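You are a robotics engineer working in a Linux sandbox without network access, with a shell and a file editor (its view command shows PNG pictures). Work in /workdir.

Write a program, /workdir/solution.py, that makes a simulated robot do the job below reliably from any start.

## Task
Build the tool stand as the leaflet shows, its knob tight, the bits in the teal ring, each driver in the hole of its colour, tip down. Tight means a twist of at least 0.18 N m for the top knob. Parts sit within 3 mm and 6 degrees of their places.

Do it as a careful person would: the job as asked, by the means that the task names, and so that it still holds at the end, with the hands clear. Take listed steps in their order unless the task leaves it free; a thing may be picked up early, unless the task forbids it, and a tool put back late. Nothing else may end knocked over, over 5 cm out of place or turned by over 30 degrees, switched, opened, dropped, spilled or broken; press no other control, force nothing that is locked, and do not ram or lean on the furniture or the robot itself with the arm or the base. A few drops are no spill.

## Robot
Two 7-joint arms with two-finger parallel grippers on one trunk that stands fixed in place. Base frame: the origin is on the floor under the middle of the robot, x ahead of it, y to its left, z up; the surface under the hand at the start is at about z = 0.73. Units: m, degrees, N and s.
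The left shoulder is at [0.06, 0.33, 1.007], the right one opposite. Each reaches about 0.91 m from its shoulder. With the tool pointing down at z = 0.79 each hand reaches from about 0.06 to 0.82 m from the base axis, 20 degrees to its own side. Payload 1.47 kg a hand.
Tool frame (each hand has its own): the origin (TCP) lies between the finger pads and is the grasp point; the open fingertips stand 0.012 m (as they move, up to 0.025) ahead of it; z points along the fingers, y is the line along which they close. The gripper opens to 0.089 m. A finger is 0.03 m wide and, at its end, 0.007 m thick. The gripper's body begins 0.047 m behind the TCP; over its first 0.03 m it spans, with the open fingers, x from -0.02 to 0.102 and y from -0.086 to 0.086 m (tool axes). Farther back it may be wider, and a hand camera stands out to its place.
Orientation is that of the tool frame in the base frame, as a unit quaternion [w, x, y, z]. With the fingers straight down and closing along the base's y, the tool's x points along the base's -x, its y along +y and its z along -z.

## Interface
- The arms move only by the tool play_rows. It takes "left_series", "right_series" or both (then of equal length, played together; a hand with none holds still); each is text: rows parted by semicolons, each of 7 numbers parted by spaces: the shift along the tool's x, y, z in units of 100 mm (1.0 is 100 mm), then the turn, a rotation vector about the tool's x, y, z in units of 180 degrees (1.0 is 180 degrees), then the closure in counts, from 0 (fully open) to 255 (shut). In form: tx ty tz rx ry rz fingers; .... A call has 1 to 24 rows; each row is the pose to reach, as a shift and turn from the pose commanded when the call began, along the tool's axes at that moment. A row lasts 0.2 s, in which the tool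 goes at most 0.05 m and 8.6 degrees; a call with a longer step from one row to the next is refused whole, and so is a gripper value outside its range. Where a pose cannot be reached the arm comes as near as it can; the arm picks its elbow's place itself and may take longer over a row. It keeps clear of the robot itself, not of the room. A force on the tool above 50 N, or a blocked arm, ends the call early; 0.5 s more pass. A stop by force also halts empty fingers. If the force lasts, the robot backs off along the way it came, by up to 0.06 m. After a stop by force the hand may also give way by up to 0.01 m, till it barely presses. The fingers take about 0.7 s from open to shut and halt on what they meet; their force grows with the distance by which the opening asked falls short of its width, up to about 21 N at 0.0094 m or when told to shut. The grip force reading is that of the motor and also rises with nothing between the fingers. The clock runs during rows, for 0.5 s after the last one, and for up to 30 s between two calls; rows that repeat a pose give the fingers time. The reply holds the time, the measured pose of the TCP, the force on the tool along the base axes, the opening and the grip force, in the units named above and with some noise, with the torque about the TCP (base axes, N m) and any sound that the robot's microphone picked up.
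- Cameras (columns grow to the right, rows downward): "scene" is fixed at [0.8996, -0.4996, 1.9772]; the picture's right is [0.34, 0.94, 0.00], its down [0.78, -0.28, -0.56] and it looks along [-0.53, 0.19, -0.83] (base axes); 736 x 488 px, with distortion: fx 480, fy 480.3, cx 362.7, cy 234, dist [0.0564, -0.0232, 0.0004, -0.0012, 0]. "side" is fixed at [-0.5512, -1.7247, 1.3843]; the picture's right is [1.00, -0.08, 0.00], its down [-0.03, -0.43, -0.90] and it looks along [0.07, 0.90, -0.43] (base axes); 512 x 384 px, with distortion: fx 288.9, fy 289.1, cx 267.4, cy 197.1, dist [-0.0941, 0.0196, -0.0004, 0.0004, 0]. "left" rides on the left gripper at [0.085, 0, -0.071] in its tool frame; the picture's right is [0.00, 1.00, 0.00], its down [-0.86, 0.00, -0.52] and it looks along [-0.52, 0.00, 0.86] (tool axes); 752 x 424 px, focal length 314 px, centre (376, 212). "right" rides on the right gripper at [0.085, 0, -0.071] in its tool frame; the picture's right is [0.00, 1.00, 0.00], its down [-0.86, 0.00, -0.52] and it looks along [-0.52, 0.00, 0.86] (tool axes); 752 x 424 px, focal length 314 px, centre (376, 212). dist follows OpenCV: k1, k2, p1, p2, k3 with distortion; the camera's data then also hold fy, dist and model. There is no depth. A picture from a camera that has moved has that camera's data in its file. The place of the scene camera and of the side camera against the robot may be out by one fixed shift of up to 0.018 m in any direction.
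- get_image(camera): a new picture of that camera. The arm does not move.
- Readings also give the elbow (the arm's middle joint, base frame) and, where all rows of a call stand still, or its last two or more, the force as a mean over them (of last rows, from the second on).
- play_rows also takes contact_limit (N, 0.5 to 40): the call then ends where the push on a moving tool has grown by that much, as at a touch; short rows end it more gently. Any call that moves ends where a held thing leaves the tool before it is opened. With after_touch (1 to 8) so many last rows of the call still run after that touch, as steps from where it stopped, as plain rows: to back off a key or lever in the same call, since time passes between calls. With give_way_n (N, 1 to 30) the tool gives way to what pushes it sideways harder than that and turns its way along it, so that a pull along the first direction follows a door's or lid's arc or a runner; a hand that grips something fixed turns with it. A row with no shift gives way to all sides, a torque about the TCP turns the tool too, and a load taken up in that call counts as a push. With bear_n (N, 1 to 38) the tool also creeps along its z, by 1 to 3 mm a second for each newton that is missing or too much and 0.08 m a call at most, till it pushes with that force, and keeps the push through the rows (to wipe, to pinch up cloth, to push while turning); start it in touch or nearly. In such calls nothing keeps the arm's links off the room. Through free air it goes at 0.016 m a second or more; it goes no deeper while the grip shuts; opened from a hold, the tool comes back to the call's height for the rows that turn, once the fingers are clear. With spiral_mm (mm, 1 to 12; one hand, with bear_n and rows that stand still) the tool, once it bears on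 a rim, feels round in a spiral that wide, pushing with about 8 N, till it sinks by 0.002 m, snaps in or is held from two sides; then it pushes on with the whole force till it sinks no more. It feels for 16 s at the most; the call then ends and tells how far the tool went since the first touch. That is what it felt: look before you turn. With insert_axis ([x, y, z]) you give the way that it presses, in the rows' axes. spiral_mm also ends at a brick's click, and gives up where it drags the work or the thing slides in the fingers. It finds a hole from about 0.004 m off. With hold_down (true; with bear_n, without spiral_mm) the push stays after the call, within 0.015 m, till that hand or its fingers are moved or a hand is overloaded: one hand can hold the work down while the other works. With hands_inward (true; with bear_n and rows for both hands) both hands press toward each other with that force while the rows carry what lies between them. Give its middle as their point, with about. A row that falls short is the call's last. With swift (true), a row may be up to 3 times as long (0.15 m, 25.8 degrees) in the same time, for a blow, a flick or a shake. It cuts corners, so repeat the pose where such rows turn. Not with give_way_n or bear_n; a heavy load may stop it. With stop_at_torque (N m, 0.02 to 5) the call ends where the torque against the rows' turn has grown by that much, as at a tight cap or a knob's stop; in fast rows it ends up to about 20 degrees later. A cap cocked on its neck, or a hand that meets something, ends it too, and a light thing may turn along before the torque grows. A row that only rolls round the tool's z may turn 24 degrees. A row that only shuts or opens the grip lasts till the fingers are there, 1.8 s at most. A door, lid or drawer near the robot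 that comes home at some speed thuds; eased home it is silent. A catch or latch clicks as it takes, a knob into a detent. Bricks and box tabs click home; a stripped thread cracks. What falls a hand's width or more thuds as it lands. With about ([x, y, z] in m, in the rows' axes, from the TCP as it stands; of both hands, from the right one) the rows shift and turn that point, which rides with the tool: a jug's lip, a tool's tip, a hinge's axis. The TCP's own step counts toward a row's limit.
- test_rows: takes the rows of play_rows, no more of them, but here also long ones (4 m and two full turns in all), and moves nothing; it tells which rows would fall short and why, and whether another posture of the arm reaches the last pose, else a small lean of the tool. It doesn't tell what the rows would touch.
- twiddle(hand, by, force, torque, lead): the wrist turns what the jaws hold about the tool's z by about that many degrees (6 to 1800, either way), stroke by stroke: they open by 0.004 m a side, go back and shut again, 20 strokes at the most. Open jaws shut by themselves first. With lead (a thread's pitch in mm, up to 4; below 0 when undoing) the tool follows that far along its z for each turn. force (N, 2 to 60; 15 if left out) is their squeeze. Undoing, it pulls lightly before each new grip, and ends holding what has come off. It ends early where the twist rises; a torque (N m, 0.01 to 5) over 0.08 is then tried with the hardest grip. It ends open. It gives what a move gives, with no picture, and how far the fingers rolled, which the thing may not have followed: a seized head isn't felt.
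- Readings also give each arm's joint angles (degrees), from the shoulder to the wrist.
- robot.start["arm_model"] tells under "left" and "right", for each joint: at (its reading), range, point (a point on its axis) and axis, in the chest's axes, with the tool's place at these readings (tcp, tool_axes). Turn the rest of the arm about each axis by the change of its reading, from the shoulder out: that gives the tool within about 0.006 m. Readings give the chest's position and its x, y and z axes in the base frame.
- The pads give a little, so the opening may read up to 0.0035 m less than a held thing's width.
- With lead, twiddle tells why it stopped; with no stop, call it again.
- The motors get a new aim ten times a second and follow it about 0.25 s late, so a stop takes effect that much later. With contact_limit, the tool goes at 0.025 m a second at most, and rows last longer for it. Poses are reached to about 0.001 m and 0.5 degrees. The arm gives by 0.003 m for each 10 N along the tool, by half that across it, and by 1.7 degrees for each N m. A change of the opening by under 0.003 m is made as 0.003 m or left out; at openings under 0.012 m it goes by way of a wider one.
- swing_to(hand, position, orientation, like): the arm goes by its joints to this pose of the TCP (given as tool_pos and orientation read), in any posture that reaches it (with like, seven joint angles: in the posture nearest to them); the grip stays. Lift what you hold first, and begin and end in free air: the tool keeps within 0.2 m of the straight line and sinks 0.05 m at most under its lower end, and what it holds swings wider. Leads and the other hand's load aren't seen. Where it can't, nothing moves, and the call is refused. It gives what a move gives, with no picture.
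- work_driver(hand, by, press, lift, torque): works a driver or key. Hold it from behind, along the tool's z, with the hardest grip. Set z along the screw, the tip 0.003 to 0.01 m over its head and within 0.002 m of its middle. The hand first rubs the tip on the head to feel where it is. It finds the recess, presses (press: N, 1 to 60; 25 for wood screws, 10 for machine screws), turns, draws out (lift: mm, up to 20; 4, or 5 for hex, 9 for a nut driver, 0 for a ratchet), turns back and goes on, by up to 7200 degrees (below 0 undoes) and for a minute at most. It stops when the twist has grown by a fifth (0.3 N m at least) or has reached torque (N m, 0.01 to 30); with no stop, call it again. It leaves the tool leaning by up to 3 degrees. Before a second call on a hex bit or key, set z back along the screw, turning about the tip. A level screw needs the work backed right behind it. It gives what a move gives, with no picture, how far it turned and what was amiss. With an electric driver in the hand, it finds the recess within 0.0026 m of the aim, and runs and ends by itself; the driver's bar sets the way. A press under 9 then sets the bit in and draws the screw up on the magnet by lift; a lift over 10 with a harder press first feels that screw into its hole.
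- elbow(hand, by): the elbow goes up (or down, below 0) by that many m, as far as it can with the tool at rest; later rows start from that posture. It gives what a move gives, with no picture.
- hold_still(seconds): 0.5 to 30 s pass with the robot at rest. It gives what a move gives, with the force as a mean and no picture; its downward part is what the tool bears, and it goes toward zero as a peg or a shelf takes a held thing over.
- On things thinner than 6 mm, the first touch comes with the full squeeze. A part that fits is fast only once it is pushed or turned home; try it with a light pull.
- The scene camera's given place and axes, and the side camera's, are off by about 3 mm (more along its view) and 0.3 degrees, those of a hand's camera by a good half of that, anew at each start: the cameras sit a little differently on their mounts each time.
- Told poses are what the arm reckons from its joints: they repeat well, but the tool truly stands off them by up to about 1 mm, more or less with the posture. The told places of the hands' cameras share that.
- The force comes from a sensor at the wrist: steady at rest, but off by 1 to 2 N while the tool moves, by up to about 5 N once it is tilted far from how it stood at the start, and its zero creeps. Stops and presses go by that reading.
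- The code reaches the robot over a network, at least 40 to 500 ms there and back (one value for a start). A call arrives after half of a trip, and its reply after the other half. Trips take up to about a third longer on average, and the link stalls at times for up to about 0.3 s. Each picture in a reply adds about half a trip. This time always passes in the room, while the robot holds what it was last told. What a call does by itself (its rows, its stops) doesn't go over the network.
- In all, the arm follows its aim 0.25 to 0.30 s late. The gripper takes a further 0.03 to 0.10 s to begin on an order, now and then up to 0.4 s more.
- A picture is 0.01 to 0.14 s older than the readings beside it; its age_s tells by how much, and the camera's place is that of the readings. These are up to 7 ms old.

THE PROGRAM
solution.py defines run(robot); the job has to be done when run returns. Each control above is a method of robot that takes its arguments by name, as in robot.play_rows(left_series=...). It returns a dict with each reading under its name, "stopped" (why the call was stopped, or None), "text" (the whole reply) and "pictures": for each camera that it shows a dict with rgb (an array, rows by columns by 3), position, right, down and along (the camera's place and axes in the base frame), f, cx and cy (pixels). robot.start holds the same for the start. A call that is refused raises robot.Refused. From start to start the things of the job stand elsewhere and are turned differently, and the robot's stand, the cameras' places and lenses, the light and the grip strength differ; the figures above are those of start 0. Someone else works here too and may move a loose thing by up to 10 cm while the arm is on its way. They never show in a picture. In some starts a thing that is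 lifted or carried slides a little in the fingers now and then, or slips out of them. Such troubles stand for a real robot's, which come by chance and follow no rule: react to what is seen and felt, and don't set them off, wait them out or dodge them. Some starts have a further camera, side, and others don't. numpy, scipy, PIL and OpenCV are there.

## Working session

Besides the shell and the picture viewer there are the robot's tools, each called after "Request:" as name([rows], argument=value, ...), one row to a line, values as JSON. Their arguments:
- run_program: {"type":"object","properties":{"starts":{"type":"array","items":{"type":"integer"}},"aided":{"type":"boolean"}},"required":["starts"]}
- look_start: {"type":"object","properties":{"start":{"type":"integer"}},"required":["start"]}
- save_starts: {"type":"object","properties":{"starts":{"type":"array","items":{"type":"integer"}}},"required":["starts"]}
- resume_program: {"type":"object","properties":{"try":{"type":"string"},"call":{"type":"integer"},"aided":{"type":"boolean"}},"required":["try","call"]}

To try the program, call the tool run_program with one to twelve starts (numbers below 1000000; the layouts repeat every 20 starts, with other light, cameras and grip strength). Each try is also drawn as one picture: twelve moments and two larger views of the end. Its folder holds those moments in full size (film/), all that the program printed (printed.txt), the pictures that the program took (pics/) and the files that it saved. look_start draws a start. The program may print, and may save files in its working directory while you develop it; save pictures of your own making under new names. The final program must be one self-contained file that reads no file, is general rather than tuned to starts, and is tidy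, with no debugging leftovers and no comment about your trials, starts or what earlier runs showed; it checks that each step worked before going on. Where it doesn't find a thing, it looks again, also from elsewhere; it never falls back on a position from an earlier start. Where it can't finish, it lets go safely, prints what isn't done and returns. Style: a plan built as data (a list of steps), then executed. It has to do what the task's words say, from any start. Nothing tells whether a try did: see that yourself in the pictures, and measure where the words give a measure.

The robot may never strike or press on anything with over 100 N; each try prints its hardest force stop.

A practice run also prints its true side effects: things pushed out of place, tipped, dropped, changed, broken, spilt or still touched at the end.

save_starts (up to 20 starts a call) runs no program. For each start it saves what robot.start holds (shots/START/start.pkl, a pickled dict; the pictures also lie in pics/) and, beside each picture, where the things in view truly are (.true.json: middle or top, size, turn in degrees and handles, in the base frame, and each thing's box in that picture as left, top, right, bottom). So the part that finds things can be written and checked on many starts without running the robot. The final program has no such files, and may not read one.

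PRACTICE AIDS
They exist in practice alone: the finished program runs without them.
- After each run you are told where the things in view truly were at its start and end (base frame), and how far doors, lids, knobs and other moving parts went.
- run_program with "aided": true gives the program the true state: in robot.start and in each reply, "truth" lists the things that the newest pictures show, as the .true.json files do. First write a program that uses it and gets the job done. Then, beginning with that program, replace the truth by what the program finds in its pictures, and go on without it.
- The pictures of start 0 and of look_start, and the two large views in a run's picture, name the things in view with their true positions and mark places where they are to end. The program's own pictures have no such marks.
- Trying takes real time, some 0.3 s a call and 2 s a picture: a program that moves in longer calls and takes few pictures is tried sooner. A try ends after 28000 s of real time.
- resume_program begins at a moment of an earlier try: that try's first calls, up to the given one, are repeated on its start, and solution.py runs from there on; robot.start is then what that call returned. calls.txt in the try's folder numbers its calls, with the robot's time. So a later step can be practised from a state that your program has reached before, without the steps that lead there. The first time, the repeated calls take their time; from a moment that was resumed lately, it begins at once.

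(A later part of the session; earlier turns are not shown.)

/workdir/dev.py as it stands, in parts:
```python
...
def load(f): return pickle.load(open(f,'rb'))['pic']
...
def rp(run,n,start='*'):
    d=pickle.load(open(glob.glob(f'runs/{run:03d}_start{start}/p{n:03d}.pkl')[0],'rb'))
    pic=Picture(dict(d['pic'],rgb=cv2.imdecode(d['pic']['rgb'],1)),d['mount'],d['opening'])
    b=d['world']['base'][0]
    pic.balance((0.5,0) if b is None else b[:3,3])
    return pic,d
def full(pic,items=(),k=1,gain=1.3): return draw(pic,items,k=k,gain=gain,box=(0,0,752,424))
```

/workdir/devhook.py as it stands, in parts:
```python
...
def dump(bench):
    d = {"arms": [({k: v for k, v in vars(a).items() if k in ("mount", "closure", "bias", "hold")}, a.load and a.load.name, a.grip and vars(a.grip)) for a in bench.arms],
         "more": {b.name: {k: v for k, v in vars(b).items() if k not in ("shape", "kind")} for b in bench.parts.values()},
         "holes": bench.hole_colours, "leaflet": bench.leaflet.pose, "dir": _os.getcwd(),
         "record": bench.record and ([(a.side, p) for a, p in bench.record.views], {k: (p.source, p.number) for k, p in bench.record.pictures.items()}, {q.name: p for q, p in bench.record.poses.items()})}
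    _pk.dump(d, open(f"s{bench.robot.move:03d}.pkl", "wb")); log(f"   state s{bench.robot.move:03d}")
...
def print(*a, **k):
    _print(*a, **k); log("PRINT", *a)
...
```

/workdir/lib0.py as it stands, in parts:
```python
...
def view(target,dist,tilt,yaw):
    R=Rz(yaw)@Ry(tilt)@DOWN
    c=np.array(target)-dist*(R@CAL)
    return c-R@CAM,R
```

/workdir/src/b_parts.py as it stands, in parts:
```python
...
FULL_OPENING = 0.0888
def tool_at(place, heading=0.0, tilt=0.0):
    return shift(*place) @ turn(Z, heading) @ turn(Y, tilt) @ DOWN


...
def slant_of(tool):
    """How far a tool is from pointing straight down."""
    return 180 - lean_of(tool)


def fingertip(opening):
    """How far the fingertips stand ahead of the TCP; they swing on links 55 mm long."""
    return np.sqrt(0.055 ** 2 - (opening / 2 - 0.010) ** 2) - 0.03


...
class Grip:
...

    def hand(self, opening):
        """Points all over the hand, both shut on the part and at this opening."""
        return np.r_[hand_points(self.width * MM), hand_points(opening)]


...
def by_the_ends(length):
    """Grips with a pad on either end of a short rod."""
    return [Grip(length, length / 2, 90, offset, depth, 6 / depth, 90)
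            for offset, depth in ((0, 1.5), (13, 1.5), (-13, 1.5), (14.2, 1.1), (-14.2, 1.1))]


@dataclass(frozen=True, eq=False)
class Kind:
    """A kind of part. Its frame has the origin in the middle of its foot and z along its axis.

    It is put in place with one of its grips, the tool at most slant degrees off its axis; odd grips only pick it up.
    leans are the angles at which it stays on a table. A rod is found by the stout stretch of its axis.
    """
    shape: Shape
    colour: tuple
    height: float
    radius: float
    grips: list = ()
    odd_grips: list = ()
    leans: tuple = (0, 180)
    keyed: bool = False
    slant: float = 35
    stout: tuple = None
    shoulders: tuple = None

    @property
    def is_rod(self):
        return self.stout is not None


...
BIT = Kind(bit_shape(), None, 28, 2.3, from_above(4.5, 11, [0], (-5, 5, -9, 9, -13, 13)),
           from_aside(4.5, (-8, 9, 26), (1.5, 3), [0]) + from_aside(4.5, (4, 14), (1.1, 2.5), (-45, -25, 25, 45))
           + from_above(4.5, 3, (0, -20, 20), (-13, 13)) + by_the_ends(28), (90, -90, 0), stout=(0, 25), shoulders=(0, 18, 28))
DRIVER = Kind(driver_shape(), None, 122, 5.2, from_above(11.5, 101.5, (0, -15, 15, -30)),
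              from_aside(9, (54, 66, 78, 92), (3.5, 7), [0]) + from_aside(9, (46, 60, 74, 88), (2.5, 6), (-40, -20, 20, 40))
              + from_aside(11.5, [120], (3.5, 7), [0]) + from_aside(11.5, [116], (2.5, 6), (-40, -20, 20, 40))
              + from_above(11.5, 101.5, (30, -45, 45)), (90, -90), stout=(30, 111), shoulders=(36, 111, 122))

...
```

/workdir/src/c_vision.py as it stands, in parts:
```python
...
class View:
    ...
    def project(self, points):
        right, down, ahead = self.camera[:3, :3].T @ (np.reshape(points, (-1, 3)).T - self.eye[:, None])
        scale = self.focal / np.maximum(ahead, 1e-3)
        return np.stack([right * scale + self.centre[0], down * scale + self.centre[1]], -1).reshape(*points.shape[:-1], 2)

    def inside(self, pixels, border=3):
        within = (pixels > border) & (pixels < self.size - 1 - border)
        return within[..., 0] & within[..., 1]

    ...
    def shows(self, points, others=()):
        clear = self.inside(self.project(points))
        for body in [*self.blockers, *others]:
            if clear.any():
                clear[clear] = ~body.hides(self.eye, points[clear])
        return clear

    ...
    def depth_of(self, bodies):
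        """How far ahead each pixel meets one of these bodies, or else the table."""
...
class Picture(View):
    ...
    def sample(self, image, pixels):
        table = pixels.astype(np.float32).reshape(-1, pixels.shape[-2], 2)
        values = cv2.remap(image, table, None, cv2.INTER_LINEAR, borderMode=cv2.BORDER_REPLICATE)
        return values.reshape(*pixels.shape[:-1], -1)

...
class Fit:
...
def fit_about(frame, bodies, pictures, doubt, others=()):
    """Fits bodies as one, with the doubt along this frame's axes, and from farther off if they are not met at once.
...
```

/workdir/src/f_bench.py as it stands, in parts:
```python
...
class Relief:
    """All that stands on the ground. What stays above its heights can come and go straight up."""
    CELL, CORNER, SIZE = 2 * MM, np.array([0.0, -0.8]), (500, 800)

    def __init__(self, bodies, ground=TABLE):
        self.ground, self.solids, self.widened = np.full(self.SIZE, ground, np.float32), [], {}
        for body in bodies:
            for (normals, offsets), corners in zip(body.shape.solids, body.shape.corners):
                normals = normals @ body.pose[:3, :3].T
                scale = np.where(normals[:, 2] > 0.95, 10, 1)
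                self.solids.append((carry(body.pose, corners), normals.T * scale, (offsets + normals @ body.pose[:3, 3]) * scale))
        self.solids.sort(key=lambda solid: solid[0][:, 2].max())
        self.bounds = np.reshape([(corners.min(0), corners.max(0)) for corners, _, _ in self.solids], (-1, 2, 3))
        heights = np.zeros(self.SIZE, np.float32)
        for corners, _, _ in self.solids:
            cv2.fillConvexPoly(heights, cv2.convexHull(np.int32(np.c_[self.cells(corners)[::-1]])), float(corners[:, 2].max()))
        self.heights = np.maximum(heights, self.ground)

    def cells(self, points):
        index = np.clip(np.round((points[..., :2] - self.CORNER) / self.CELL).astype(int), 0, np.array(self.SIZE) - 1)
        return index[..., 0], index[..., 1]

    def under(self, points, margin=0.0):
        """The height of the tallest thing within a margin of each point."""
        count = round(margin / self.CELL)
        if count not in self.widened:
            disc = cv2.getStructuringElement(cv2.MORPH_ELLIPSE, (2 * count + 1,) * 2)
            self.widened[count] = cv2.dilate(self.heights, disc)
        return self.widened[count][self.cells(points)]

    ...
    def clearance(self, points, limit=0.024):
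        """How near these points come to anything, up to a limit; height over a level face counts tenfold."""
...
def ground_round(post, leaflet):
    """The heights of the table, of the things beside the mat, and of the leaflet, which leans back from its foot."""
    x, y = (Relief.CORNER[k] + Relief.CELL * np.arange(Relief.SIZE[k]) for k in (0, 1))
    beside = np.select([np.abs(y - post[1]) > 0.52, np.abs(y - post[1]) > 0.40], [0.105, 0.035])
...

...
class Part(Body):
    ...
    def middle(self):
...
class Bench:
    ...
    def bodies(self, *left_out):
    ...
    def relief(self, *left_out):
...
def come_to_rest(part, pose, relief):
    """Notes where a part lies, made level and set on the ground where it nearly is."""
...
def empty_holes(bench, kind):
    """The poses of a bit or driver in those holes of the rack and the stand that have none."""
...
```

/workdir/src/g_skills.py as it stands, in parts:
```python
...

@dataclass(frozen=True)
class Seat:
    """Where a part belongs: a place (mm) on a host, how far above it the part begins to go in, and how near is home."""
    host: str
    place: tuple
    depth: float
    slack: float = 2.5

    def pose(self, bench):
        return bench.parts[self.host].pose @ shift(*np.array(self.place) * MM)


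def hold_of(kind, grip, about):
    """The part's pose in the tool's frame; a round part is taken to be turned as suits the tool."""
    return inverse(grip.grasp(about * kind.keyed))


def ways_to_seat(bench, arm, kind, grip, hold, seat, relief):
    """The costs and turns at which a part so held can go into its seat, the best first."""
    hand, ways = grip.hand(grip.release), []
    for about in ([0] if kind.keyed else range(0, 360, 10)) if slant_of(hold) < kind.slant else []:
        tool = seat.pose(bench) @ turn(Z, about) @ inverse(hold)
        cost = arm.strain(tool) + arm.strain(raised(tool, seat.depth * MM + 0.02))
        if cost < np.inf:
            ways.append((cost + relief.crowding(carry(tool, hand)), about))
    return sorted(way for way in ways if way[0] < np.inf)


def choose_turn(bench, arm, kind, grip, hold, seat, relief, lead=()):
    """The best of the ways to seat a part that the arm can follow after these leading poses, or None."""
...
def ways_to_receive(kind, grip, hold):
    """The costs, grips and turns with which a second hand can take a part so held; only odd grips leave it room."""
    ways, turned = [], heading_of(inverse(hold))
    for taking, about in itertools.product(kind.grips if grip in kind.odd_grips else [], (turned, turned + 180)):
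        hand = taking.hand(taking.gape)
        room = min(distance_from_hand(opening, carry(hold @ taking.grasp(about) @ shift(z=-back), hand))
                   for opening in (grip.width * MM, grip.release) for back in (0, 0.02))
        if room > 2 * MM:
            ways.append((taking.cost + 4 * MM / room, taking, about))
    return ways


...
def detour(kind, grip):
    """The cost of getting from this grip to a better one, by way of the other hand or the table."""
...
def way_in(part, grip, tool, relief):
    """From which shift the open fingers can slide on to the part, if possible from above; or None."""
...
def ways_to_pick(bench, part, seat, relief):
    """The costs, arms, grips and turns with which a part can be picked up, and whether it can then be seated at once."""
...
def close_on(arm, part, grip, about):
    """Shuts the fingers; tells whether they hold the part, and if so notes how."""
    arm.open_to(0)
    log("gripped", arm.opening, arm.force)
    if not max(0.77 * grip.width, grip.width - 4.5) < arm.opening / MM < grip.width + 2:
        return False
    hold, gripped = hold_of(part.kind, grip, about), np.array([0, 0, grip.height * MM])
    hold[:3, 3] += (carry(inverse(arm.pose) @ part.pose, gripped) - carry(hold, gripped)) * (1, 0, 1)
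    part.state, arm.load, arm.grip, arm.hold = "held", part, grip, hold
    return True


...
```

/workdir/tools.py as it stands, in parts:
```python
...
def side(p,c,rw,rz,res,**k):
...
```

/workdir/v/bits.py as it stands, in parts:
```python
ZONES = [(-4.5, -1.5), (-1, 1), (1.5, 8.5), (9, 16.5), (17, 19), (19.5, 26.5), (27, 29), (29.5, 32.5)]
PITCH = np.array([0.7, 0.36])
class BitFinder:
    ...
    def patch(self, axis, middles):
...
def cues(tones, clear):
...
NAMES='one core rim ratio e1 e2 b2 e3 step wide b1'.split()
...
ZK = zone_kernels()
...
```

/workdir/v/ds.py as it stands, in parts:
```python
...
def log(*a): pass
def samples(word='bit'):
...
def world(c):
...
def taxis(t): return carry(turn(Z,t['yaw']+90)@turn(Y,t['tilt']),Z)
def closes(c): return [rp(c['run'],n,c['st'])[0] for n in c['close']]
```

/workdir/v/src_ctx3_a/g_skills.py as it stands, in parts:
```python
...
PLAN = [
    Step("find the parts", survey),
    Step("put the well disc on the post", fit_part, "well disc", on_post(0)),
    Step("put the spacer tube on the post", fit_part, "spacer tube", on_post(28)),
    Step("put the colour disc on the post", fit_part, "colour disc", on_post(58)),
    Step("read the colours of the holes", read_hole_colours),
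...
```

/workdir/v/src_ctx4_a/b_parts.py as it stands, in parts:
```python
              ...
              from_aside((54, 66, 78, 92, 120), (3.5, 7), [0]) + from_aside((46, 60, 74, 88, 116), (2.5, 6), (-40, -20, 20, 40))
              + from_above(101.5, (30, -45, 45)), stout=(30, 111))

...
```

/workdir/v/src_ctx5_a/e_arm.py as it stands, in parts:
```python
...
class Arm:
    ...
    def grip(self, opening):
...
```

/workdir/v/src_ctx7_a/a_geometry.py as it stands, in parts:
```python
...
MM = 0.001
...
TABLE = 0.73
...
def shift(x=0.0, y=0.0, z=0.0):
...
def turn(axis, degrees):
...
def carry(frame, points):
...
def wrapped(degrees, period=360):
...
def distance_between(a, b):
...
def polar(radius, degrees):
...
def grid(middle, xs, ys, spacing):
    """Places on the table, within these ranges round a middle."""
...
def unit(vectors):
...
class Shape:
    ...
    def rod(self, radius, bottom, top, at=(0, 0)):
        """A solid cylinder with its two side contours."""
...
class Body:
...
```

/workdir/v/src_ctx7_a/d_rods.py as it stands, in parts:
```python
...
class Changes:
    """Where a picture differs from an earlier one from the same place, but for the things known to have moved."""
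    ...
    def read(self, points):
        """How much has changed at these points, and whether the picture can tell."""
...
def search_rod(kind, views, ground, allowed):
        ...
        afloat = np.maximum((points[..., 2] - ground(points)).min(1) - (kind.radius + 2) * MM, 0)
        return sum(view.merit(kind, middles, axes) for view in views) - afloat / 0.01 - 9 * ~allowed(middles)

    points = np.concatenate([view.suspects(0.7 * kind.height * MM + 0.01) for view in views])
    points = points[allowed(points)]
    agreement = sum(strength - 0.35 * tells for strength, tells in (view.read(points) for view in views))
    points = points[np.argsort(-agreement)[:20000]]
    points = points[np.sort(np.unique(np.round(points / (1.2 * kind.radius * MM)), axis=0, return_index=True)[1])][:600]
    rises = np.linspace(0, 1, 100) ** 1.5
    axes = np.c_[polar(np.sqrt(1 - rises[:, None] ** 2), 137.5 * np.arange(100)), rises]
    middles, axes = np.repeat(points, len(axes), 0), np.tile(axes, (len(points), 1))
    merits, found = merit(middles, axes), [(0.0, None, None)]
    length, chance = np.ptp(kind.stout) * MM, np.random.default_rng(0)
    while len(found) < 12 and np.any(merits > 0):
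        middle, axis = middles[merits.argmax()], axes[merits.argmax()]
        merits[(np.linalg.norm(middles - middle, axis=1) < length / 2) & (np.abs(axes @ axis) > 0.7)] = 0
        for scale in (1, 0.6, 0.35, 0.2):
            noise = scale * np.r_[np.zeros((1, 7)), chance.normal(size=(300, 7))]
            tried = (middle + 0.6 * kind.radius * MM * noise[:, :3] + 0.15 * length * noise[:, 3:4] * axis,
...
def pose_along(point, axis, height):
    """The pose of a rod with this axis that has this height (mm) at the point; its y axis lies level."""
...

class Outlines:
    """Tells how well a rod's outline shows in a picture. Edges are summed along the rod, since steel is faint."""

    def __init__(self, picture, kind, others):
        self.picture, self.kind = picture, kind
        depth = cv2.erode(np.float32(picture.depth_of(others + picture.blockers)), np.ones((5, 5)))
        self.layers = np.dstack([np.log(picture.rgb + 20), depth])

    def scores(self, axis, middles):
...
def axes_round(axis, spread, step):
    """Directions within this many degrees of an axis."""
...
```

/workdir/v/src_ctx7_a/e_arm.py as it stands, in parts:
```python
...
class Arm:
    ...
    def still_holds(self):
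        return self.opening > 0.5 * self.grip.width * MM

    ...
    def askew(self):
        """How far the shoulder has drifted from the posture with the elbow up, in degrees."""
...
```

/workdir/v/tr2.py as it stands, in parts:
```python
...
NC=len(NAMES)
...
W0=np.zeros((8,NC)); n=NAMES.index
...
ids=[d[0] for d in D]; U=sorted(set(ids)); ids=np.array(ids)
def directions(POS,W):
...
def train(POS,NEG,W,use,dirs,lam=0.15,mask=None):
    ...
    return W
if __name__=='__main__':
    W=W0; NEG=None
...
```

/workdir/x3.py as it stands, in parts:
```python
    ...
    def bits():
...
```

```bash
cd /workdir && cat > v/bits2.py <<'E'
def odds(f, W, axis, middles):
    tones, clear, places, weight = f.patch(axis, middles)
    C = cues(tones, clear); k = np.float32(ZK.T @ W)
    merit = sum(cv2.filter2D(np.ascontiguousarray(C[..., j]), -1, k[:, j:j + 1], borderType=cv2.BORDER_CONSTANT) for j in range(C.shape[2]))
    merit *= np.sqrt(weight)
    for sigma in SLACK / PITCH:
        steps = np.arange(-int(2 * sigma) - 1, int(2 * sigma) + 2)
        merit = np.max([np.roll(merit, step, 0) - 0.5 * (step / sigma) ** 2 for step in steps], 0).T
    return np.maximum(f.picture.sample(np.float32(merit), places[None, :, ::-1])[0, :, 0], FLOOR)
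SLACK=np.array([0.8,0.6]); FLOOR=-5
def low_relief(bodies, level):
    r = Relief(bodies); r.heights[:] = TABLE
    for corners, _, _ in r.solids:
        if corners[:, 2].min() < level:
            cv2.fillConvexPoly(r.heights, cv2.convexHull(np.int32(np.c_[r.cells(corners)[::-1]])), float(corners[:, 2].max()))
    r.tight = cv2.erode(r.heights, np.ones((3, 3)))
    return r
def trials_for(middle, axis, relief, holes):
    along = np.linspace(-14, 14, 8) * MM
    def dropped(way, reach, spacing):
        places = grid(middle, (-reach, reach), (-reach, reach), spacing)
        line = places[:, None] + along[:, None] * way
        lift = 2.1 * MM * np.hypot(*way[:2])
        places[:, 2] += (relief.tight[relief.cells(line)] + lift - line[..., 2]).max(1)
        line = places[:, None] + along[:, None] * way
        touches = line[..., 2] - lift - relief.under(line, 4 * MM) < 1.5 * MM
        stays = touches[:, :4].any(1) & touches[:, 4:].any(1) | (way[2] == 1)
        return places[stays & (np.abs(places[:, 2] - middle[2]) < 0.022)]
    T = {"up": [(Z, dropped(Z, 0.02, 0.5 * MM))],
         "flat": [(way, dropped(way, 0.011, 0.5 * MM)) for way in np.c_[polar(1, np.arange(0, 360, 5)), np.zeros(72)]]}
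    rises = np.linspace(-1, 1, 700)
    ways = np.c_[polar(np.sqrt(1 - rises[:, None] ** 2), 137.5 * np.arange(700)), rises]
    T["prop"] = [(way, dropped(way, 0.011, 0.7 * MM)) for way in ways if 0.12 < abs(way[2]) < 0.99]
    near = [h for h in holes if np.linalg.norm(h[:3, 3] + 0.014 * Z - middle) < 0.025]
    T["hole"] = [(way, np.array([h[:3, 3] + 4 * MM * Z + 0.010 * way for h in near])) for way in axes_round(Z, 20, 4)] if near else []
    return T
def best_of(fs, W, trials, extra=None):
    best = (-99, None, None)
    for axis, middles in trials:
        if len(middles):
            s = sum(odds(f, W, axis, middles) for f in fs)
            if s.max() > best[0]: best = (s.max(), middles[s.argmax()], axis)
    return best
E
cat > v/ev1.py <<'E'
exec(open('/workdir/v/ds.py').read()); exec(open('/workdir/v/bits.py').read()); exec(open('/workdir/v/bits2.py').read())
cv2.setNumThreads(1)
W=pickle.load(open('v/mined.pkl','rb'))[2]; half=int(sys.argv[1]); out={}
for c in samples()[half::2]:
    t=c['truth']; b,part=world(c); t0=time.time()
    g=c['guess']; mid=carry(g,(0,0,.0125))
    oth=b.bodies(part); fs=[BitFinder(p,oth) for p in closes(c)]
    T=trials_for(mid,g[:3,2],low_relief([o for o in oth],mid[2]+0.008),empty_holes(b,BIT))
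    R_={k:best_of(fs,W,v) for k,v in T.items()}; out[c['id']]=(R_,t)
    def show(k):
        s,m,a=R_[k]
        if m is None: return f"{k} -"
        if not t: return f"{k} {s:.0f}"
        A=taxis(t); ang=min(np.degrees(np.arccos(min(1,abs(a@A)))),np.degrees(np.arccos(min(1,abs(a@(A*(-1,-1,1)))))))
        return f"{k} {s:.0f}({np.linalg.norm(m-t['centre'])/MM:.0f},{ang:.0f})"
    print(c['id'],t and t['tilt'],*[show(k) for k in sorted(R_,key=lambda k:-R_[k][0]) if R_[k][1] is not None][:3],'%.0fs'%(time.time()-t0),flush=True)
pickle.dump(out,open(f'v/ev{half}.pkl','wb'))
E
(OMP_NUM_THREADS=1 python3 v/ev1.py 0 > v/e0.txt 2>&1 &  OMP_NUM_THREADS=1 python3 v/ev1.py 1 > v/e1.txt 2>&1; wait); sort v/e0.txt v/e1.txt | tail -75
```

```text
Still running in the background as job /tmp/bash_jobs.1000/c7a76713ab99 (pid 8588).
```

```bash
cd /workdir && sort v/e0.txt v/e1.txt | sed 's/ [0-9]*s$//' | awk '{printf "%s | ", $0; if (NR%2==0) print ""}'; tail -1 v/e0.txt
```

```text
27/168 90 flat 7(1,1) up -7(24,90) | 27/220 0 hole 21(1,0) up 4(8,0) flat -9(15,90) | 
27/278 90 flat 12(1,2) up -0(27,90) prop -11(14,24) | 27/332 None up 27 prop 3 flat -5 | 
27/390 90 flat 11(1,2) prop 1(3,13) up -8(16,90) | 27/449 90 flat 17(1,1) prop 12(5,23) up 1(20,90) | 
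28/236 0 hole 2(2,4) prop -2(11,54) up -3(6,0) | 28/289 29 flat 3(9,80) prop 2(6,69) hole 1(5,30) | 
28/345 90 flat 0(0,4) up -10(22,90) prop -11(11,15) | 28/401 0 up 0(1,0) flat -5(18,90) prop -8(8,26) | 
28/455 90 flat 16(1,0) prop 0(11,10) up -17(19,90) | 28/515 90 flat 9(1,0) up -7(26,90) prop -14(12,43) | 
29/161 10 hole 8(1,11) prop -4(21,80) up -10(24,10) | 29/221 90 prop 3(8,10) flat 1(9,14) up -9(22,90) | 
29/279 90 flat 16(1,1) prop -4(2,8) up -10(16,90) | 29/339 90 flat 15(2,2) prop -0(3,9) up -9(18,90) | 
29/401 None flat 3 prop 1 up -13 | 29/461 None hole 10 flat 10 prop -2 | 
30/202 0 hole 10(1,4) flat -5(15,90) up -5(7,0) | 30/265 90 flat 14(0,1) up -12(31,90) | 
30/329 90 flat 8(2,1) prop 1(1,13) up -2(26,90) | 30/391 90 flat 6(2,2) prop -2(19,43) hole -9(5,76) | 
30/456 90 flat 14(1,0) prop -1(20,21) up -6(25,90) | 30/519 90 flat 23(3,2) prop -3(11,16) up -4(19,90) | 
32/164 0 hole 9(1,4) up -3(7,0) prop -6(15,64) | 32/222 0 up 14(1,0) flat -10(19,90) prop -16(14,72) | 
32/280 90 flat 12(1,4) up -17(23,90) | 32/340 0 up 8(1,0) flat 4(14,90) prop 1(2,10) | 
32/399 0 up 12(1,0) flat 0(20,90) prop -1(18,78) | 32/457 None up 4 prop 1 flat 1 | 
34/275 0 up 11(0,0) flat -10(17,90) prop -20(18,83) | 34/338 90 flat 0(20,25) prop 0(19,20) up -10(23,90) | 
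34/399 0 hole 11(2,0) up -4(21,0) flat -7(11,90) | 34/463 0 up 23(2,0) hole -1(9,16) prop -6(11,77) | 
34/529 None up 2 flat -0 prop -2 | 34/591 90 flat 18(0,0) prop 17(3,14) up -13(21,90) | 
35/163 90 flat 5(12,1) prop -1(11,79) up -3(26,90) | 35/220 0 up 28(0,0) flat -2(16,90) prop -8(17,82) | 
35/282 0 up 14(1,0) flat -1(21,90) prop -2(4,11) | 35/340 68 prop 25(1,11) flat -2(14,89) up -12(10,68) | 
35/398 110 prop 11(10,12) flat 1(15,20) up -4(33,70) | 35/458 15 hole 8(1,9) up -3(5,15) prop -7(15,44) | 
36/205 90 flat 16(1,1) up -10(28,90) prop -15(11,50) | 36/260 90 flat 13(2,0) up -13(13,90) | 
36/317 0 hole 12(0,0) up 1(8,0) flat -5(16,90) | 36/370 0 up 7(2,0) flat 6(14,90) prop 5(2,9) | 
36/425 76 prop 6(2,24) flat 1(14,26) up -14(17,76) | 36/482 90 flat 12(2,3) prop 9(3,20) up -10(21,90) | 
38/169 0 up 7(2,0) prop 4(3,16) flat 0(19,90) | 38/231 90 flat 11(1,1) up -11(32,90) | 
38/294 0 hole 12(1,4) up -3(7,0) flat -4(12,90) | 38/360 0 up 22(1,0) flat -5(18,90) prop -9(15,18) | 
38/422 0 hole 7(1,4) up -3(25,0) flat -7(14,90) | 38/487 None flat 14 prop 10 up -8 | 
39/191 90 flat 15(0,2) up -14(24,90) prop -15(18,40) | 39/248 0 up 11(1,0) flat -9(13,90) prop -13(14,82) | 
39/306 0 up 15(1,0) flat -10(19,90) prop -17(14,74) | 39/361 0 hole 12(1,0) up -3(24,0) flat -6(16,90) | 
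39/420 90 flat 7(1,2) up -3(28,90) prop -7(10,42) | 39/477 90 flat 30(1,2) prop -1(11,8) up -7(20,90) | 
39/420 90 flat 7(1,2) up -3(28,90) prop -7(10,42) 10s
```

```bash
cd /workdir && python3 - <<'E'
s=open('v/tr1.py').read()
s=s.replace("    oth=b.bodies(part)\n","""    oth=b.bodies(part)
    if t['tilt'] not in (0,90):
        if c['id'] not in ('35/340','35/458','29/161'): continue
        a=max((a,a*(-1,-1,1)),key=lambda x:abs(x@max(EV[c['id']][0].values(),key=lambda r:r[0])[2]))
    if c['id'] in ('29/221','34/338'): continue
""").replace("D=[]","D=[]; EV={**pickle.load(open('v/ev0.pkl','rb')),**pickle.load(open('v/ev1.pkl','rb'))}").split("ims=[]")[0]
open('v/tr1.py','w').write(s)
E
python3 v/tr1.py && python3 v/tr2.py | head -14 && cat > v/tr3.py <<'E'
exec(open('/workdir/v/tr2.py').read().split("if __name__")[0])
POS,NEG,W=pickle.load(open('v/mined.pkl','rb')); dirs=directions(POS,W); st=np.array([int(u[:2]) for u in ids])
def cv(drop,lam=.15):
    M=np.ones((8,NC)); M[:,[NAMES.index(d) for d in drop]]=0; ps,ns,fl=np.zeros((3,len(D)))
    for f in range(4):
        Wf=train(POS,NEG,W0,np.flatnonzero(st%4!=f),dirs,lam,M)
        for i in np.flatnonzero(st%4==f):
            d=dirs[ids[i]][0]; ps[i]=(POS[i][d]@Wf.ravel()).max(); ns[i]=(NEG[i]@Wf.ravel()).max(); fl[i]=(POS[i][1-d]@Wf.ravel()).max()
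    print(drop,lam,'top1 %.3f'%np.mean(ps>ns),'d %.2f'%(np.mean(ps-ns)/np.std(ps-ns)),'dir %.2f'%(np.mean(ps-fl)/np.std(ps-fl)),flush=True)
for d in ([],['ratio'],['ratio','wide'],['ratio','rim'],['ratio','wide','rim'],['ratio','wide','e1','e2'],['ratio','wide','b1','b2'],['ratio','wide','rim','e1','e2'],['ratio','wide','rim','core']): cv(d)
cv([],.05); cv([],.5)
E
python3 v/tr3.py
```

```text
231
0 10
1 10
2 11
['one', 'core', 'rim', 'ratio', 'e1', 'e2', 'b2', 'e3', 'step', 'wide', 'b1']
[[-2.1 -0.6 -0.8 -0.2 -1.7 -1.2 -0.6 -0.2  1.7  0.5 -1.4]
 [-2.3  1.1  0.6 -0.4 -0.2  0.7  2.1 -1.   3.  -1.1 -0.6]
 [-1.5  0.6 -0.6 -0.3  0.7  1.8  3.1 -0.5 -3.5 -2.   1.3]
 [-0.5  1.   0.2 -0.1  0.9  1.6  2.3 -1.2 -4.7 -1.6  1.1]
 [-1.9 -0.2  0.9  0.4  0.3  0.9  0.8 -0.8  1.6 -1.   0.2]
 [-2.4  2.5 -0.7  0.   3.3  0.  -1.1 -3.1 -1.6 -0.3  3.8]
 [-1.8  2.3 -1.3  0.1  0.9 -1.5 -0.2 -1.5  2.3 -1.2  0.7]
 [-0.5 -1.  -1.1  1.  -1.6 -1.   1.1 -0.9  0.8 -0.1  1.1]]
view top1 0.7705627705627706
27/168 t90 8/3/-0 | 27/220 t0 20/4/-3 | 27/278 t90 15/0/5 | 27/390 t90 10/16/3 | 27/449 t90 22/15/13 | 28/236 t0 6/1/-5 | 28/345 t90 -2/1/-6 | 28/401 t0 0/0/-8 | 28/455 t90 15/5/11 | 28/515 t90 8/1/1 | 29/161 t10 -5/7/-14 | 29/279 t90 17/7/6 | 29/339 t90 22/9/9 | 30/202 t0 12/3/-5 | 30/265 t90 15/4/4 | 30/329 t90 16/4/3 | 30/391 t90 7/1/-2 | 30/456 t90 18/5/2 | 30/519 t90 33/7/16 | 32/164 t0 12/3/-8 | 32/222 t0 13/1/-3 | 32/280 t90 8/3/2 | 32/340 t0 5/9/-2 | 32/399 t0 10/4/-7 | 34/275 t0 20/-2/5 | 34/399 t0 19/7/2 | 34/463 t0 16/4/1 | 34/591 t90 22/7/4 | 35/163 t90 1/15/-4 | 35/220 t0 31/3/5 | 35/282 t0 17/5/0 | 35/340 t68 11/9/1 | 35/458 t15 1/3/-11 | 36/205 t90 1/3/-12 | 36/260 t90 2/-2/0 | 36/317 t0 18/6/-4 | 36/370 t0 1/7/-5 | 36/482 t90 11/15/-0 | 38/169 t0 13/4/-9 | 38/231 t90 11/3/-4 | 38/294 t0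 17/3/-4 | 38/360 t0 28/3/4 | 38/422 t0 15/8/-2 | 39/191 t90 13/1/5 | 39/248 t0 22/5/5 | 39/306 t0 18/1/-2 | 39/361 t0 16/7/-7 | 39/420 t90 10/2/3 | 39/477 t90 33/13/14
[] 0.15 top1 0.771 d 0.62 dir 1.43
['ratio'] 0.15 top1 0.775 d 0.63 dir 1.46
['ratio', 'wide'] 0.15 top1 0.762 d 0.65 dir 1.52
['ratio', 'rim'] 0.15 top1 0.775 d 0.64 dir 1.48
['ratio', 'wide', 'rim'] 0.15 top1 0.749 d 0.64 dir 1.50
['ratio', 'wide', 'e1', 'e2'] 0.15 top1 0.740 d 0.60 dir 1.52
['ratio', 'wide', 'b1', 'b2'] 0.15 top1 0.745 d 0.59 dir 1.52
Still running in the background as job /tmp/bash_jobs.1000/2ee9b07c4f4f (pid 8735).
```

```bash
cd /workdir && kill -- -$(cat /tmp/bash_jobs.1000/2ee9b07c4f4f/pid); cp -r src v/src_ctx8_a; cat > v/tr4.py <<'E'
exec(open('/workdir/v/tr2.py').read().split("if __name__")[0])
POS,NEG,W=pickle.load(open('v/mined.pkl','rb')); dirs=directions(POS,W)
M=np.ones((8,NC)); M[:,[NAMES.index(d) for d in ('ratio','rim')]]=0
W=train(POS,NEG,W,range(len(D)),dirs,.15,M)
W=W[:,[NAMES.index(k) for k in 'one core e1 b1 e2 b2 e3 step wide'.split()]]
for z,r in zip(ZONES,W): print("    (%s, %s): (%s),"%(z[0],z[1],", ".join("%.1f"%(round(v,1)+0) for v in r)))
E
python3 v/tr4.py
```

```text
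    (-4.5, -1.5): (-2.3, -0.8, -1.9, -1.3, -1.3, -0.7, -0.1, 1.8, 0.4),
    (-1, 1): (-2.3, 1.2, -0.3, -0.7, 0.8, 2.4, -1.1, 3.1, -1.0),
    (1.5, 8.5): (-1.6, 0.2, 0.9, 1.6, 1.7, 3.1, -0.9, -3.7, -2.0),
    (9, 16.5): (-0.5, 1.0, 0.8, 0.8, 1.8, 2.6, -1.2, -4.5, -1.7),
    (17, 19): (-1.7, 0.5, 0.1, -0.4, 1.1, 1.0, -1.1, 1.8, -0.5),
    (19.5, 26.5): (-2.5, 2.1, 3.5, 4.1, -0.2, -1.3, -2.8, -1.8, -0.7),
    (27, 29): (-1.6, 1.5, 0.6, 0.8, -1.1, -0.7, -2.0, 2.5, -1.2),
    (29.5, 32.5): (-0.5, -1.6, -1.7, 1.2, -1.1, 1.0, -0.6, 0.6, 0.1),
```

```bash
cd /workdir && python3 - <<'E'
s=open('src/d_rods.py').read()
head=s[:s.index("class Outlines:")]
new='''def directions_within(degrees, count):
    """Evenly spread directions within this angle of the vertical."""
    rises = np.linspace(1, np.cos(np.radians(degrees)), count)
    return np.c_[polar(np.sqrt(1 - rises[:, None] ** 2), 137.5 * np.arange(count)), rises]


class BitSpotter:
    """Gives the log odds that a picture shows a bit. Steel is faint, so many cues are summed along its axis.

    For each stretch of the axis (mm from the foot) WEIGHTS tells what these cues count: being in view; differing from
    the background; edges 1.1 mm to either side, and to both; the same at 2.2 mm; edges at 3.6 mm; a step along the axis;
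    and a step that runs on to both sides.
    """
    PITCH = np.array([0.7, 0.36])
    WEIGHTS = {(-4.5, -1.5): (-2.3, -0.8, -1.9, -1.3, -1.3, -0.7, -0.1, 1.8, 0.4),
               (-1.0, 1.0): (-2.3, 1.2, -0.3, -0.7, 0.8, 2.4, -1.1, 3.1, -1.0),
               (1.4, 8.5): (-1.6, 0.2, 0.9, 1.6, 1.7, 3.1, -0.9, -3.7, -2.0),
               (9.0, 16.5): (-0.5, 1.0, 0.8, 0.8, 1.8, 2.6, -1.2, -4.5, -1.7),
               (17.0, 19.0): (-1.7, 0.5, 0.1, -0.4, 1.1, 1.0, -1.1, 1.8, -0.5),
               (19.5, 26.5): (-2.5, 2.1, 3.5, 4.1, -0.2, -1.3, -2.8, -1.8, -0.7),
               (27.0, 29.0): (-1.6, 1.5, 0.6, 0.8, -1.1, -0.7, -2.0, 2.5, -1.2),
               (29.5, 32.5): (-0.5, -1.6, -1.7, 1.2, -1.1, 1.0, -0.6, 0.6, 0.1)}

    def __init__(self, picture, others):
        """The other rods, the fingers, and all holes and screws are left out of account."""
        plain = [body for body in others if not body.kind.is_rod]
        depth = picture.depth_of(plain)
        known = np.uint8(picture.depth_of(others + picture.blockers) < depth)
        for body in plain:
            for *place, z, radius in body.shape.marks:
                rim = carry(body.pose, np.c_[polar(radius, np.arange(0, 360, 30)) + place, np.full(12, z)])
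                if picture.shows(rim[:1] + 0.5 * MM * Z, plain).any():
                    cv2.fillConvexPoly(known, np.int32(picture.project(rim).round()), 1)
        self.picture = picture
        self.layers = np.dstack([np.log(picture.rgb + 20), np.float32(depth * (cv2.dilate(known, np.ones((3, 3))) == 0))])
        heights = BIT.height / 2 + self.PITCH[0] * np.arange(-27, 28)
        stretches = np.array([(low < heights) & (heights < high) for low, high in self.WEIGHTS])
        self.kernels = np.transpose(list(self.WEIGHTS.values())) @ (stretches / stretches.sum(1, keepdims=True))

    def odds(self, axis, middles):
        """The odds of bits with this axis at these middles; the picture may be out by about a millimetre."""
        picture, centre = self.picture, middles.mean(0)
        across = np.cross(axis, unit(centre - picture.eye))
        size, across = np.linalg.norm(across), unit(across)
        sights, normal = middles - picture.eye, np.cross(axis, across)
        places = picture.eye + sights * ((centre - picture.eye) @ normal / (sights @ normal))[:, None] - centre
        places = places @ np.c_[axis, across] / (self.PITCH * MM)
        reach = np.minimum(np.abs(places).max(0) + (31, 19), 90).astype(int)
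        lengths, widths = (np.arange(-count, count + 1) * step * MM for count, step in zip(reach, self.PITCH))
        points = centre + lengths[:, None, None] * axis + widths[:, None] * across
        pixels = picture.project(points)
        patch = picture.sample(self.layers, pixels)
        clear = picture.inside(pixels) & ((points - picture.eye) @ picture.camera[:3, 2] < patch[..., 3] + 3 * MM)
        odds = np.sqrt(size) * sum(cv2.filter2D(np.float32(cue * clear), -1, kernel, borderType=cv2.BORDER_CONSTANT)
                                   for cue, kernel in zip(self.cues(patch[..., :3]), self.kernels))
        for sigma in (0.8, 0.6) / self.PITCH:
            odds = np.max([np.roll(odds, step, 0) - 0.5 * (step / sigma) ** 2 for step in range(-4, 5)], 0).T
        return np.maximum(picture.sample(np.float32(odds), (places + reach)[None, :, ::-1])[0, :, 0], -5)

    def cues(self, tones):
        """The cues at each place of a patch whose columns run along the axis."""
        def sides(layer, distance):
            return np.array([np.roll(layer, side * round(distance / self.PITCH[1]), 1) for side in (-1, 1)])

        def soft(value, half):
            return value / (value + half)

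        smooth, (along, across) = cv2.blur(tones, (1, 3)), np.gradient(tones, axis=(0, 1))
        flanks, core = sides(cv2.blur(smooth, (2, 1)), 3.6), np.array([smooth, *sides(smooth, 0.7)])
        differs = np.linalg.norm(core - np.clip(core, flanks.min(0), flanks.max(0)), axis=-1).max(0)
        edges, steps = soft(np.linalg.norm(cv2.blur(across, (1, 5)), axis=-1), 0.015), np.linalg.norm(along, axis=-1)
        thin, stout, wide = (sides(edges, distance) for distance in (1.1, 2.2, 3.6))
        return [1, soft(differs, 0.06), thin.mean(0), thin.min(0), stout.mean(0), stout.min(0), wide.mean(0),
                soft(cv2.blur(steps, (7, 1)), 0.02), soft(sides(steps, 3.6).min(0), 0.02)]


def bits_in_holes(holes, lean):
    """The ways for a bit to stand in these holes, as prior odds, axis and middles."""
    pivots = np.array([carry(hole, 4 * MM * Z) for hole in holes])
    return [(2 + 30 * (axis[2] - 1), axis, pivots + (BIT.height / 2 - 4) * MM * axis)
            for axis in directions_within(lean, 1 + lean ** 2 // 6) if holes]


def bits_at_rest(near, relief):
    """The ways for a bit to stand, lie or lean near this point, as prior odds, axis and middles."""
    level = np.c_[polar(1, np.arange(0, 360, 5)), np.zeros(72)]
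    slanting = [axis for axis in directions_within(180, 700) if 0.12 < abs(axis[2]) < 0.99]
    along, ways = np.linspace(-0.5, 0.5, 8)[:, None] * BIT.height * MM, []
    for prior, axes, reach, spacing in ((0, [Z], 20, 0.5), (0, level, 14, 0.6), (-4, slanting, 12, 0.8)):
        places = grid(near, *[(-reach * MM, reach * MM)] * 2, spacing * MM)
        for axis in axes:
            belly = places[:, None] + along * axis - 2.1 * MM * np.hypot(*axis[:2]) * Z
            rise = (relief.under(belly, -2 * MM) - belly[..., 2]).max(1, keepdims=True)
            borne = belly[..., 2] + rise - relief.under(belly, 4 * MM) < 1.5 * MM
            stays = (borne[:, :4].any(1) & borne[:, 4:].any(1)) | (axis[2] == 1)
            ways.append((prior, axis, (places + rise * Z)[stays & (np.abs(TABLE + rise[:, 0] - near[2]) < 0.022)]))
    return [way for way in ways if len(way[2])]


def likeliest_bit(spotters, ways, changes=()):
    """Its support is its log odds."""
    best = Fit(None, -np.inf)
    for prior, axis, middles in ways:
        odds = prior + sum(spotter.odds(axis, middles) for spotter in spotters)
        pose = pose_along(middles[odds.argmax()], axis, BIT.height / 2)
        stout = carry(pose, [np.mean(BIT.stout) * MM * Z])
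        total = odds.max() + 3 * sum(view.merit(BIT, stout, axis[None])[0] for view in changes)
        best = max(best, Fit(pose, total), key=lambda found: found.support)
    return best


def likeliest_driver(guesses, pictures, others):
    """The best fit of a driver from these poses, each also slid along its axis."""
    fits = []
    for guess, slide in itertools.product(guesses, (0, -8, 8, -16, 16)):
        body = Body(DRIVER.shape, guess @ shift(z=slide * MM))
        found = fit_about(body.pose @ shift(z=np.mean(DRIVER.stout) * MM), [body], pictures, (2, 2, 4, 3, 3, 0.01), others)
        fits.append(Fit(found.pose @ body.pose, found.support, found.points))
    return max(fits, key=lambda found: found.support)
'''
s=head+new
s=s.replace('''    rises = np.linspace(0, 1, 100) ** 1.5
    axes = np.c_[polar(np.sqrt(1 - rises[:, None] ** 2), 137.5 * np.arange(100)), rises]
''','''    axes = np.r_[directions_within(80, 70), np.c_[polar(1, np.arange(0, 180, 6)), np.zeros(30)]]
''')
open('src/d_rods.py','w').write(s)

s=open('src/f_bench.py').read()
s=s.replace('''    """All that stands on the ground. What stays above its heights can come and go straight up."""''','''    """All that stands on the ground and begins below some height. What stays above it can come and go straight up."""''')
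s=s.replace("def __init__(self, bodies, ground=TABLE):","def __init__(self, bodies, ground=TABLE, below=np.inf):")
s=s.replace('''        self.solids.sort(key=lambda solid: solid[0][:, 2].max())
''','''        self.solids = sorted((solid for solid in self.solids if solid[0][:, 2].min() < below), key=lambda solid: solid[0][:, 2].max())
''')
s=s.replace('''        """The height of the tallest thing within a margin of each point."""
        count = round(margin / self.CELL)
        if count not in self.widened:
            disc = cv2.getStructuringElement(cv2.MORPH_ELLIPSE, (2 * count + 1,) * 2)
            self.widened[count] = cv2.dilate(self.heights, disc)
''','''        """The height of the tallest thing within a margin of each point; with a margin below 0, of the lowest."""
        count = round(margin / self.CELL)
        if count not in self.widened:
            disc = cv2.getStructuringElement(cv2.MORPH_ELLIPSE, (2 * abs(count) + 1,) * 2)
            self.widened[count] = (cv2.erode if count < 0 else cv2.dilate)(self.heights, disc)
''')
open('src/f_bench.py','w').write(s)
E
cat > v/ev2.py <<'E'
exec(open('/workdir/v/ds.py').read())
cv2.setNumThreads(1)
def changes_of(c,b,part):
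    poses={b.parts[n]:p for n,p in c['poses'].items()}
    moved=[Body(rod.shape,pose) for rod,before in poses.items() if rod.state=="lost" or distance_between(before,rod.pose)>0.01 for pose in [before]+[rod.pose]*(rod.state!="lost")]
    return [Changes(rp(c['run'],n,c['st'])[0],rp(c['run'],c['record'][k],c['st'])[0],b.bodies(),moved,part) for k,n in c['tour'].items()]
def err(pose,t,kind):
    if not t: return ''
    A=taxis(t); a=pose[:3,2]; ang=min(np.degrees(np.arccos(min(1,abs(a@A)))),np.degrees(np.arccos(min(1,abs(a@(A*(-1,-1,1)))))))
    return f"({np.linalg.norm(carry(pose,(0,0,kind.height/2*MM))-t['centre'])/MM:.0f},{ang:.0f})"
if __name__=='__main__':
  for c in samples('driver')[int(sys.argv[1])::2]:
    t=c['truth']; b,part=world(c); t0=time.time(); g=c['guess']; mid=carry(g,(0,0,.0705)); pics=closes(c)[:3]
    out=[likeliest_driver([pose_along(mid,way*g[:3,2],70.5)],pics,b.bodies(part)) for way in (1,-1)]
    print(c['id'],t and t['tilt'],'m%.1f'%c['suspect'][0],*[f"{f.support:.2f}/{f.points}{err(f.pose,t,DRIVER)}" for f in sorted(out,key=lambda f:-f.support)],'%.0fs'%(time.time()-t0),flush=True)
E
(OMP_NUM_THREADS=1 python3 v/ev2.py 0 > v/e0.txt 2>&1 &  OMP_NUM_THREADS=1 python3 v/ev2.py 1 > v/e1.txt 2>&1; wait); sort v/e0.txt v/e1.txt
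```

```text
27/538 2 m0.4 0.84/232(2,1) 0.65/251(27,1) 23s
27/595 89 m2.3 0.74/244(3,2) 0.54/247(9,2) 22s
28/603 89 m3.3 0.72/361(0,1) 0.57/367(14,1) 25s
28/664 89 m2.2 0.69/362(1,1) 0.53/339(22,2) 30s
29/553 102 m2.5 0.61/363(10,14) 0.52/352(14,14) 36s
29/615 89 m1.9 0.79/375(1,3) 0.61/371(10,7) 28s
30/615 94 m2.6 0.79/366(2,14) 0.66/368(26,13) 19s
30/680 94 m2.3 0.75/359(1,1) 0.58/316(8,1) 35s
32/547 89 m2.3 0.77/371(3,66) 0.55/369(17,66) 23s
32/607 89 m2.3 0.77/371(1,0) 0.59/370(26,0) 24s
34/685 18 m2.2 0.59/320(4,16) 0.30/302(36,1) 35s
35/546 89 m2.4 0.66/368(2,2) 0.64/376(43,7) 31s
35/602 2 m0.8 0.89/248(1,1) 0.68/231(19,1) 20s
36/570 89 m2.1 0.63/371(5,14) 0.58/343(25,14) 34s
36/629 89 m2.6 0.84/364(5,1) 0.66/366(15,2) 19s
38/583 92 m3.1 0.74/362(2,2) 0.38/360(12,8) 37s
38/644 2 m1.3 0.73/246(1,3) 0.54/234(19,2) 29s
39/572 89 m2.5 0.73/345(1,0) 0.63/320(1,2) 29s
39/626 90 m3.2 0.83/367(1,1) 0.56/359(21,1) 29s
```

```bash
cd /workdir && python3 - <<'E'
s=open('src/b_parts.py').read()
old=s[s.index('@dataclass(frozen=True)\nclass Grip'):s.index('    def hand(self, opening)')]
new='''@dataclass(frozen=True)
class Grip:
    """A way to hold a part where it is this wide: the point of its axis at this height lies between the pads, this far
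    off their middle and this deep behind their tips. The tool is tilted against the axis, rolled and leant by so many
    degrees, and the fingers come with so much spare opening."""
    width: float
    height: float
    tilt: float = 0
    offset: float = 0
    depth: float = 0
    cost: float = 0
    roll: float = 0
    lean: float = 0
    spare: float = 0

    def grasp(self, about):
        """The tool's pose in the part's frame, when it is turned so far about the part's axis."""
        on_axis = tool_at((0, 0, self.height * MM), about, self.tilt) @ turn(Z, self.roll) @ turn(Y, self.lean)
        return on_axis @ shift(-self.offset * MM, 0, self.depth * MM - fingertip(self.width * MM))

    @property
    def gape(self):
        return min(self.release + (0.01 if self.width > 15 else 0), FULL_OPENING)

    @property
    def release(self):
        return min((self.width + self.spare + 8) * MM, FULL_OPENING)

'''
s=s.replace(old,new)
s=s.replace('''@dataclass(frozen=True, eq=False)
class Kind:''','''def askew(width, length):
    """Grips that meet a short lying rod at an angle and turn it as they shut; they only serve to get it into the open."""
    corners = [(lean, -np.sign(lean) * (15.5 - depth), depth) for lean, depth in
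               ((-15, 1.8), (15, 1.8), (-30, 1.4), (30, 1.4), (-45, 1.2), (45, 1.2), (-58, 1.2), (58, 1.2))]
    return [Grip(width, 0.45 * length, 90, offset, depth, 4 + abs(lean) / 15 + abs(wrapped(roll, 180)) / 10, roll, lean,
                 length * abs(np.sin(np.radians(roll))))
            for roll in (-155, -135, -115, -65, -45, -25, 25, 45, 65, 115, 135, 155)
            for lean, offset, depth in [(0, 0, 1.5), (0, -9, 1.5), (0, 9, 1.5), *corners]]


@dataclass(frozen=True, eq=False)
class Kind:''')
s=s.replace("+ by_the_ends(28), (90, -90, 0), stout=(0, 25), shoulders=(0, 18, 28))","+ by_the_ends(28) + askew(4.5, 28), (90, -90, 0), stout=(0, 25))")
s=s.replace(", stout=(30, 111), shoulders=(36, 111, 122))",", stout=(30, 111))")
s=s.replace("    shoulders: tuple = None\n","")
open('src/b_parts.py','w').write(s)

s=open('src/g_skills.py').read()
s=s.replace("kind.grips if grip in kind.odd_grips else []","kind.grips if grip in kind.odd_grips and not grip.spare else []")
s=s.replace("    if not max(0.77 * grip.width, grip.width - 4.5) < arm.opening / MM < grip.width + 2:\n","    if not (2 if grip.roll else max(0.77 * grip.width, grip.width - 4.5)) < arm.opening / MM < grip.width + grip.spare + 2:\n")
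open('src/g_skills.py','w').write(s)
s=open('src/e_arm.py').read()
s=s.replace("return self.opening > 0.5 * self.grip.width * MM","return self.opening > (1.2 if self.load.kind is BIT else 0.5 * self.grip.width) * MM")
open('src/e_arm.py','w').write(s)
E
grep -n "still_holds" src/*.py | cut -c1-110
cat > v/cover2.py <<'E'
exec(open('/workdir/v/ds.py').read())
cv2.setNumThreads(1)
def plan(b,part,seat):
    relief=b.relief(part); W=ways_to_pick(b,part,seat,relief); n=0
    for o in W[:400]:
        g=o[2]; tool=part.pose@g.grasp(o[3]); n+=1
        if way_in(part,g,tool,relief) is not None:
            return f"{o[0]:.0f} {o[1].side[0]} {'direct' if o[4] else 'hand' if detour(part.kind,g)==22 else 'lay'} w{g.width} t{g.tilt} r{g.roll} l{g.lean} slant{slant_of(tool):.0f} clr{relief.clearance(carry(tool,g.hand(g.gape)))/MM:.1f} #{n}/{len(W)}"
    return f"NONE {len(W)}"
def cases():
    for c in samples():
        if c['id'] in ('29/221','30/519','34/338','38/231','39/191'):
            b,part=world(c); yield c['id'],b,part,c['truth']['centre'],taxis(c['truth'])
    for run,st,n,name,p,a in ((26,11,244,'bit 3',(.4595,.028,.732),(.86,-.5,0)),(26,7,361,'bit 6',(.5685,-.1665,.732),(.94,-.34,0))):
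        f=sorted(glob.glob(f'runs/{run:03d}_start{st}/p*.pkl')); n=min(int(x[-7:-4]) for x in f if int(x[-7:-4])>=n)
        b,part=world(dict(run=run,st=st,close=[n],name=name,last=None,leaflet=None)); b.ground=ground_round(b.post,shift(*b.post+.125*X)); yield f'{run}_{st}',b,part,p,np.array(a)
if __name__=='__main__':
  for id_,b,part,p,a in cases():
    for q in b.parts.values():
        if q.kind is BIT and q is not part and q.state=='loose': q.state='gone'
    t0=time.time(); come_to_rest(part,pose_along(np.array(p),a,14),Relief(b.bodies(part),below=p[2]+.008))
    d=(part.middle-b.post)/MM
    print(id_,d.round(),'r%.0f'%np.hypot(*d[:2]),'ang%.0f'%np.degrees(np.arccos(abs(unit(d[:2])@a[:2]))),plan(b,part,[s for s in PLAN if s.part==part.name][0].seat),'%.0fs'%(time.time()-t0))
E
python3 v/cover2.py
```

```text
src/e_arm.py:101:    def still_holds(self):
src/g_skills.py:173:    if not arm.still_holds:
src/g_skills.py:224:    if not arm.still_holds:
src/g_skills.py:361:    while 1.5 < gap < before - 0.7 and arm.still_holds:
src/g_skills.py:392:    if not arm.still_holds:
src/h_plan.py:145:        if arm.load is not None and not arm.still_holds:
29/221 [  -5. -126.    1.] r126 ang74 NONE 0 5s
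30/519 [ 17. -50.  28.] r53 ang77 NONE 0 7s
34/338 [ 16. -65.   2.] r67 ang79 NONE 0 6s
38/231 [165. -91.   2.] r189 ang62 NONE 0 5s
39/191 [38. 71.  2.] r81 ang65 61 l lay w4.5 t90 r115 l58 slant58 clr2.2 #1/1 5s
26_11 [ 19. -83.   2.] r85 ang47 NONE 0 6s
26_7 [ -22. -124.    2.] r126 ang80 NONE 0 5s
```

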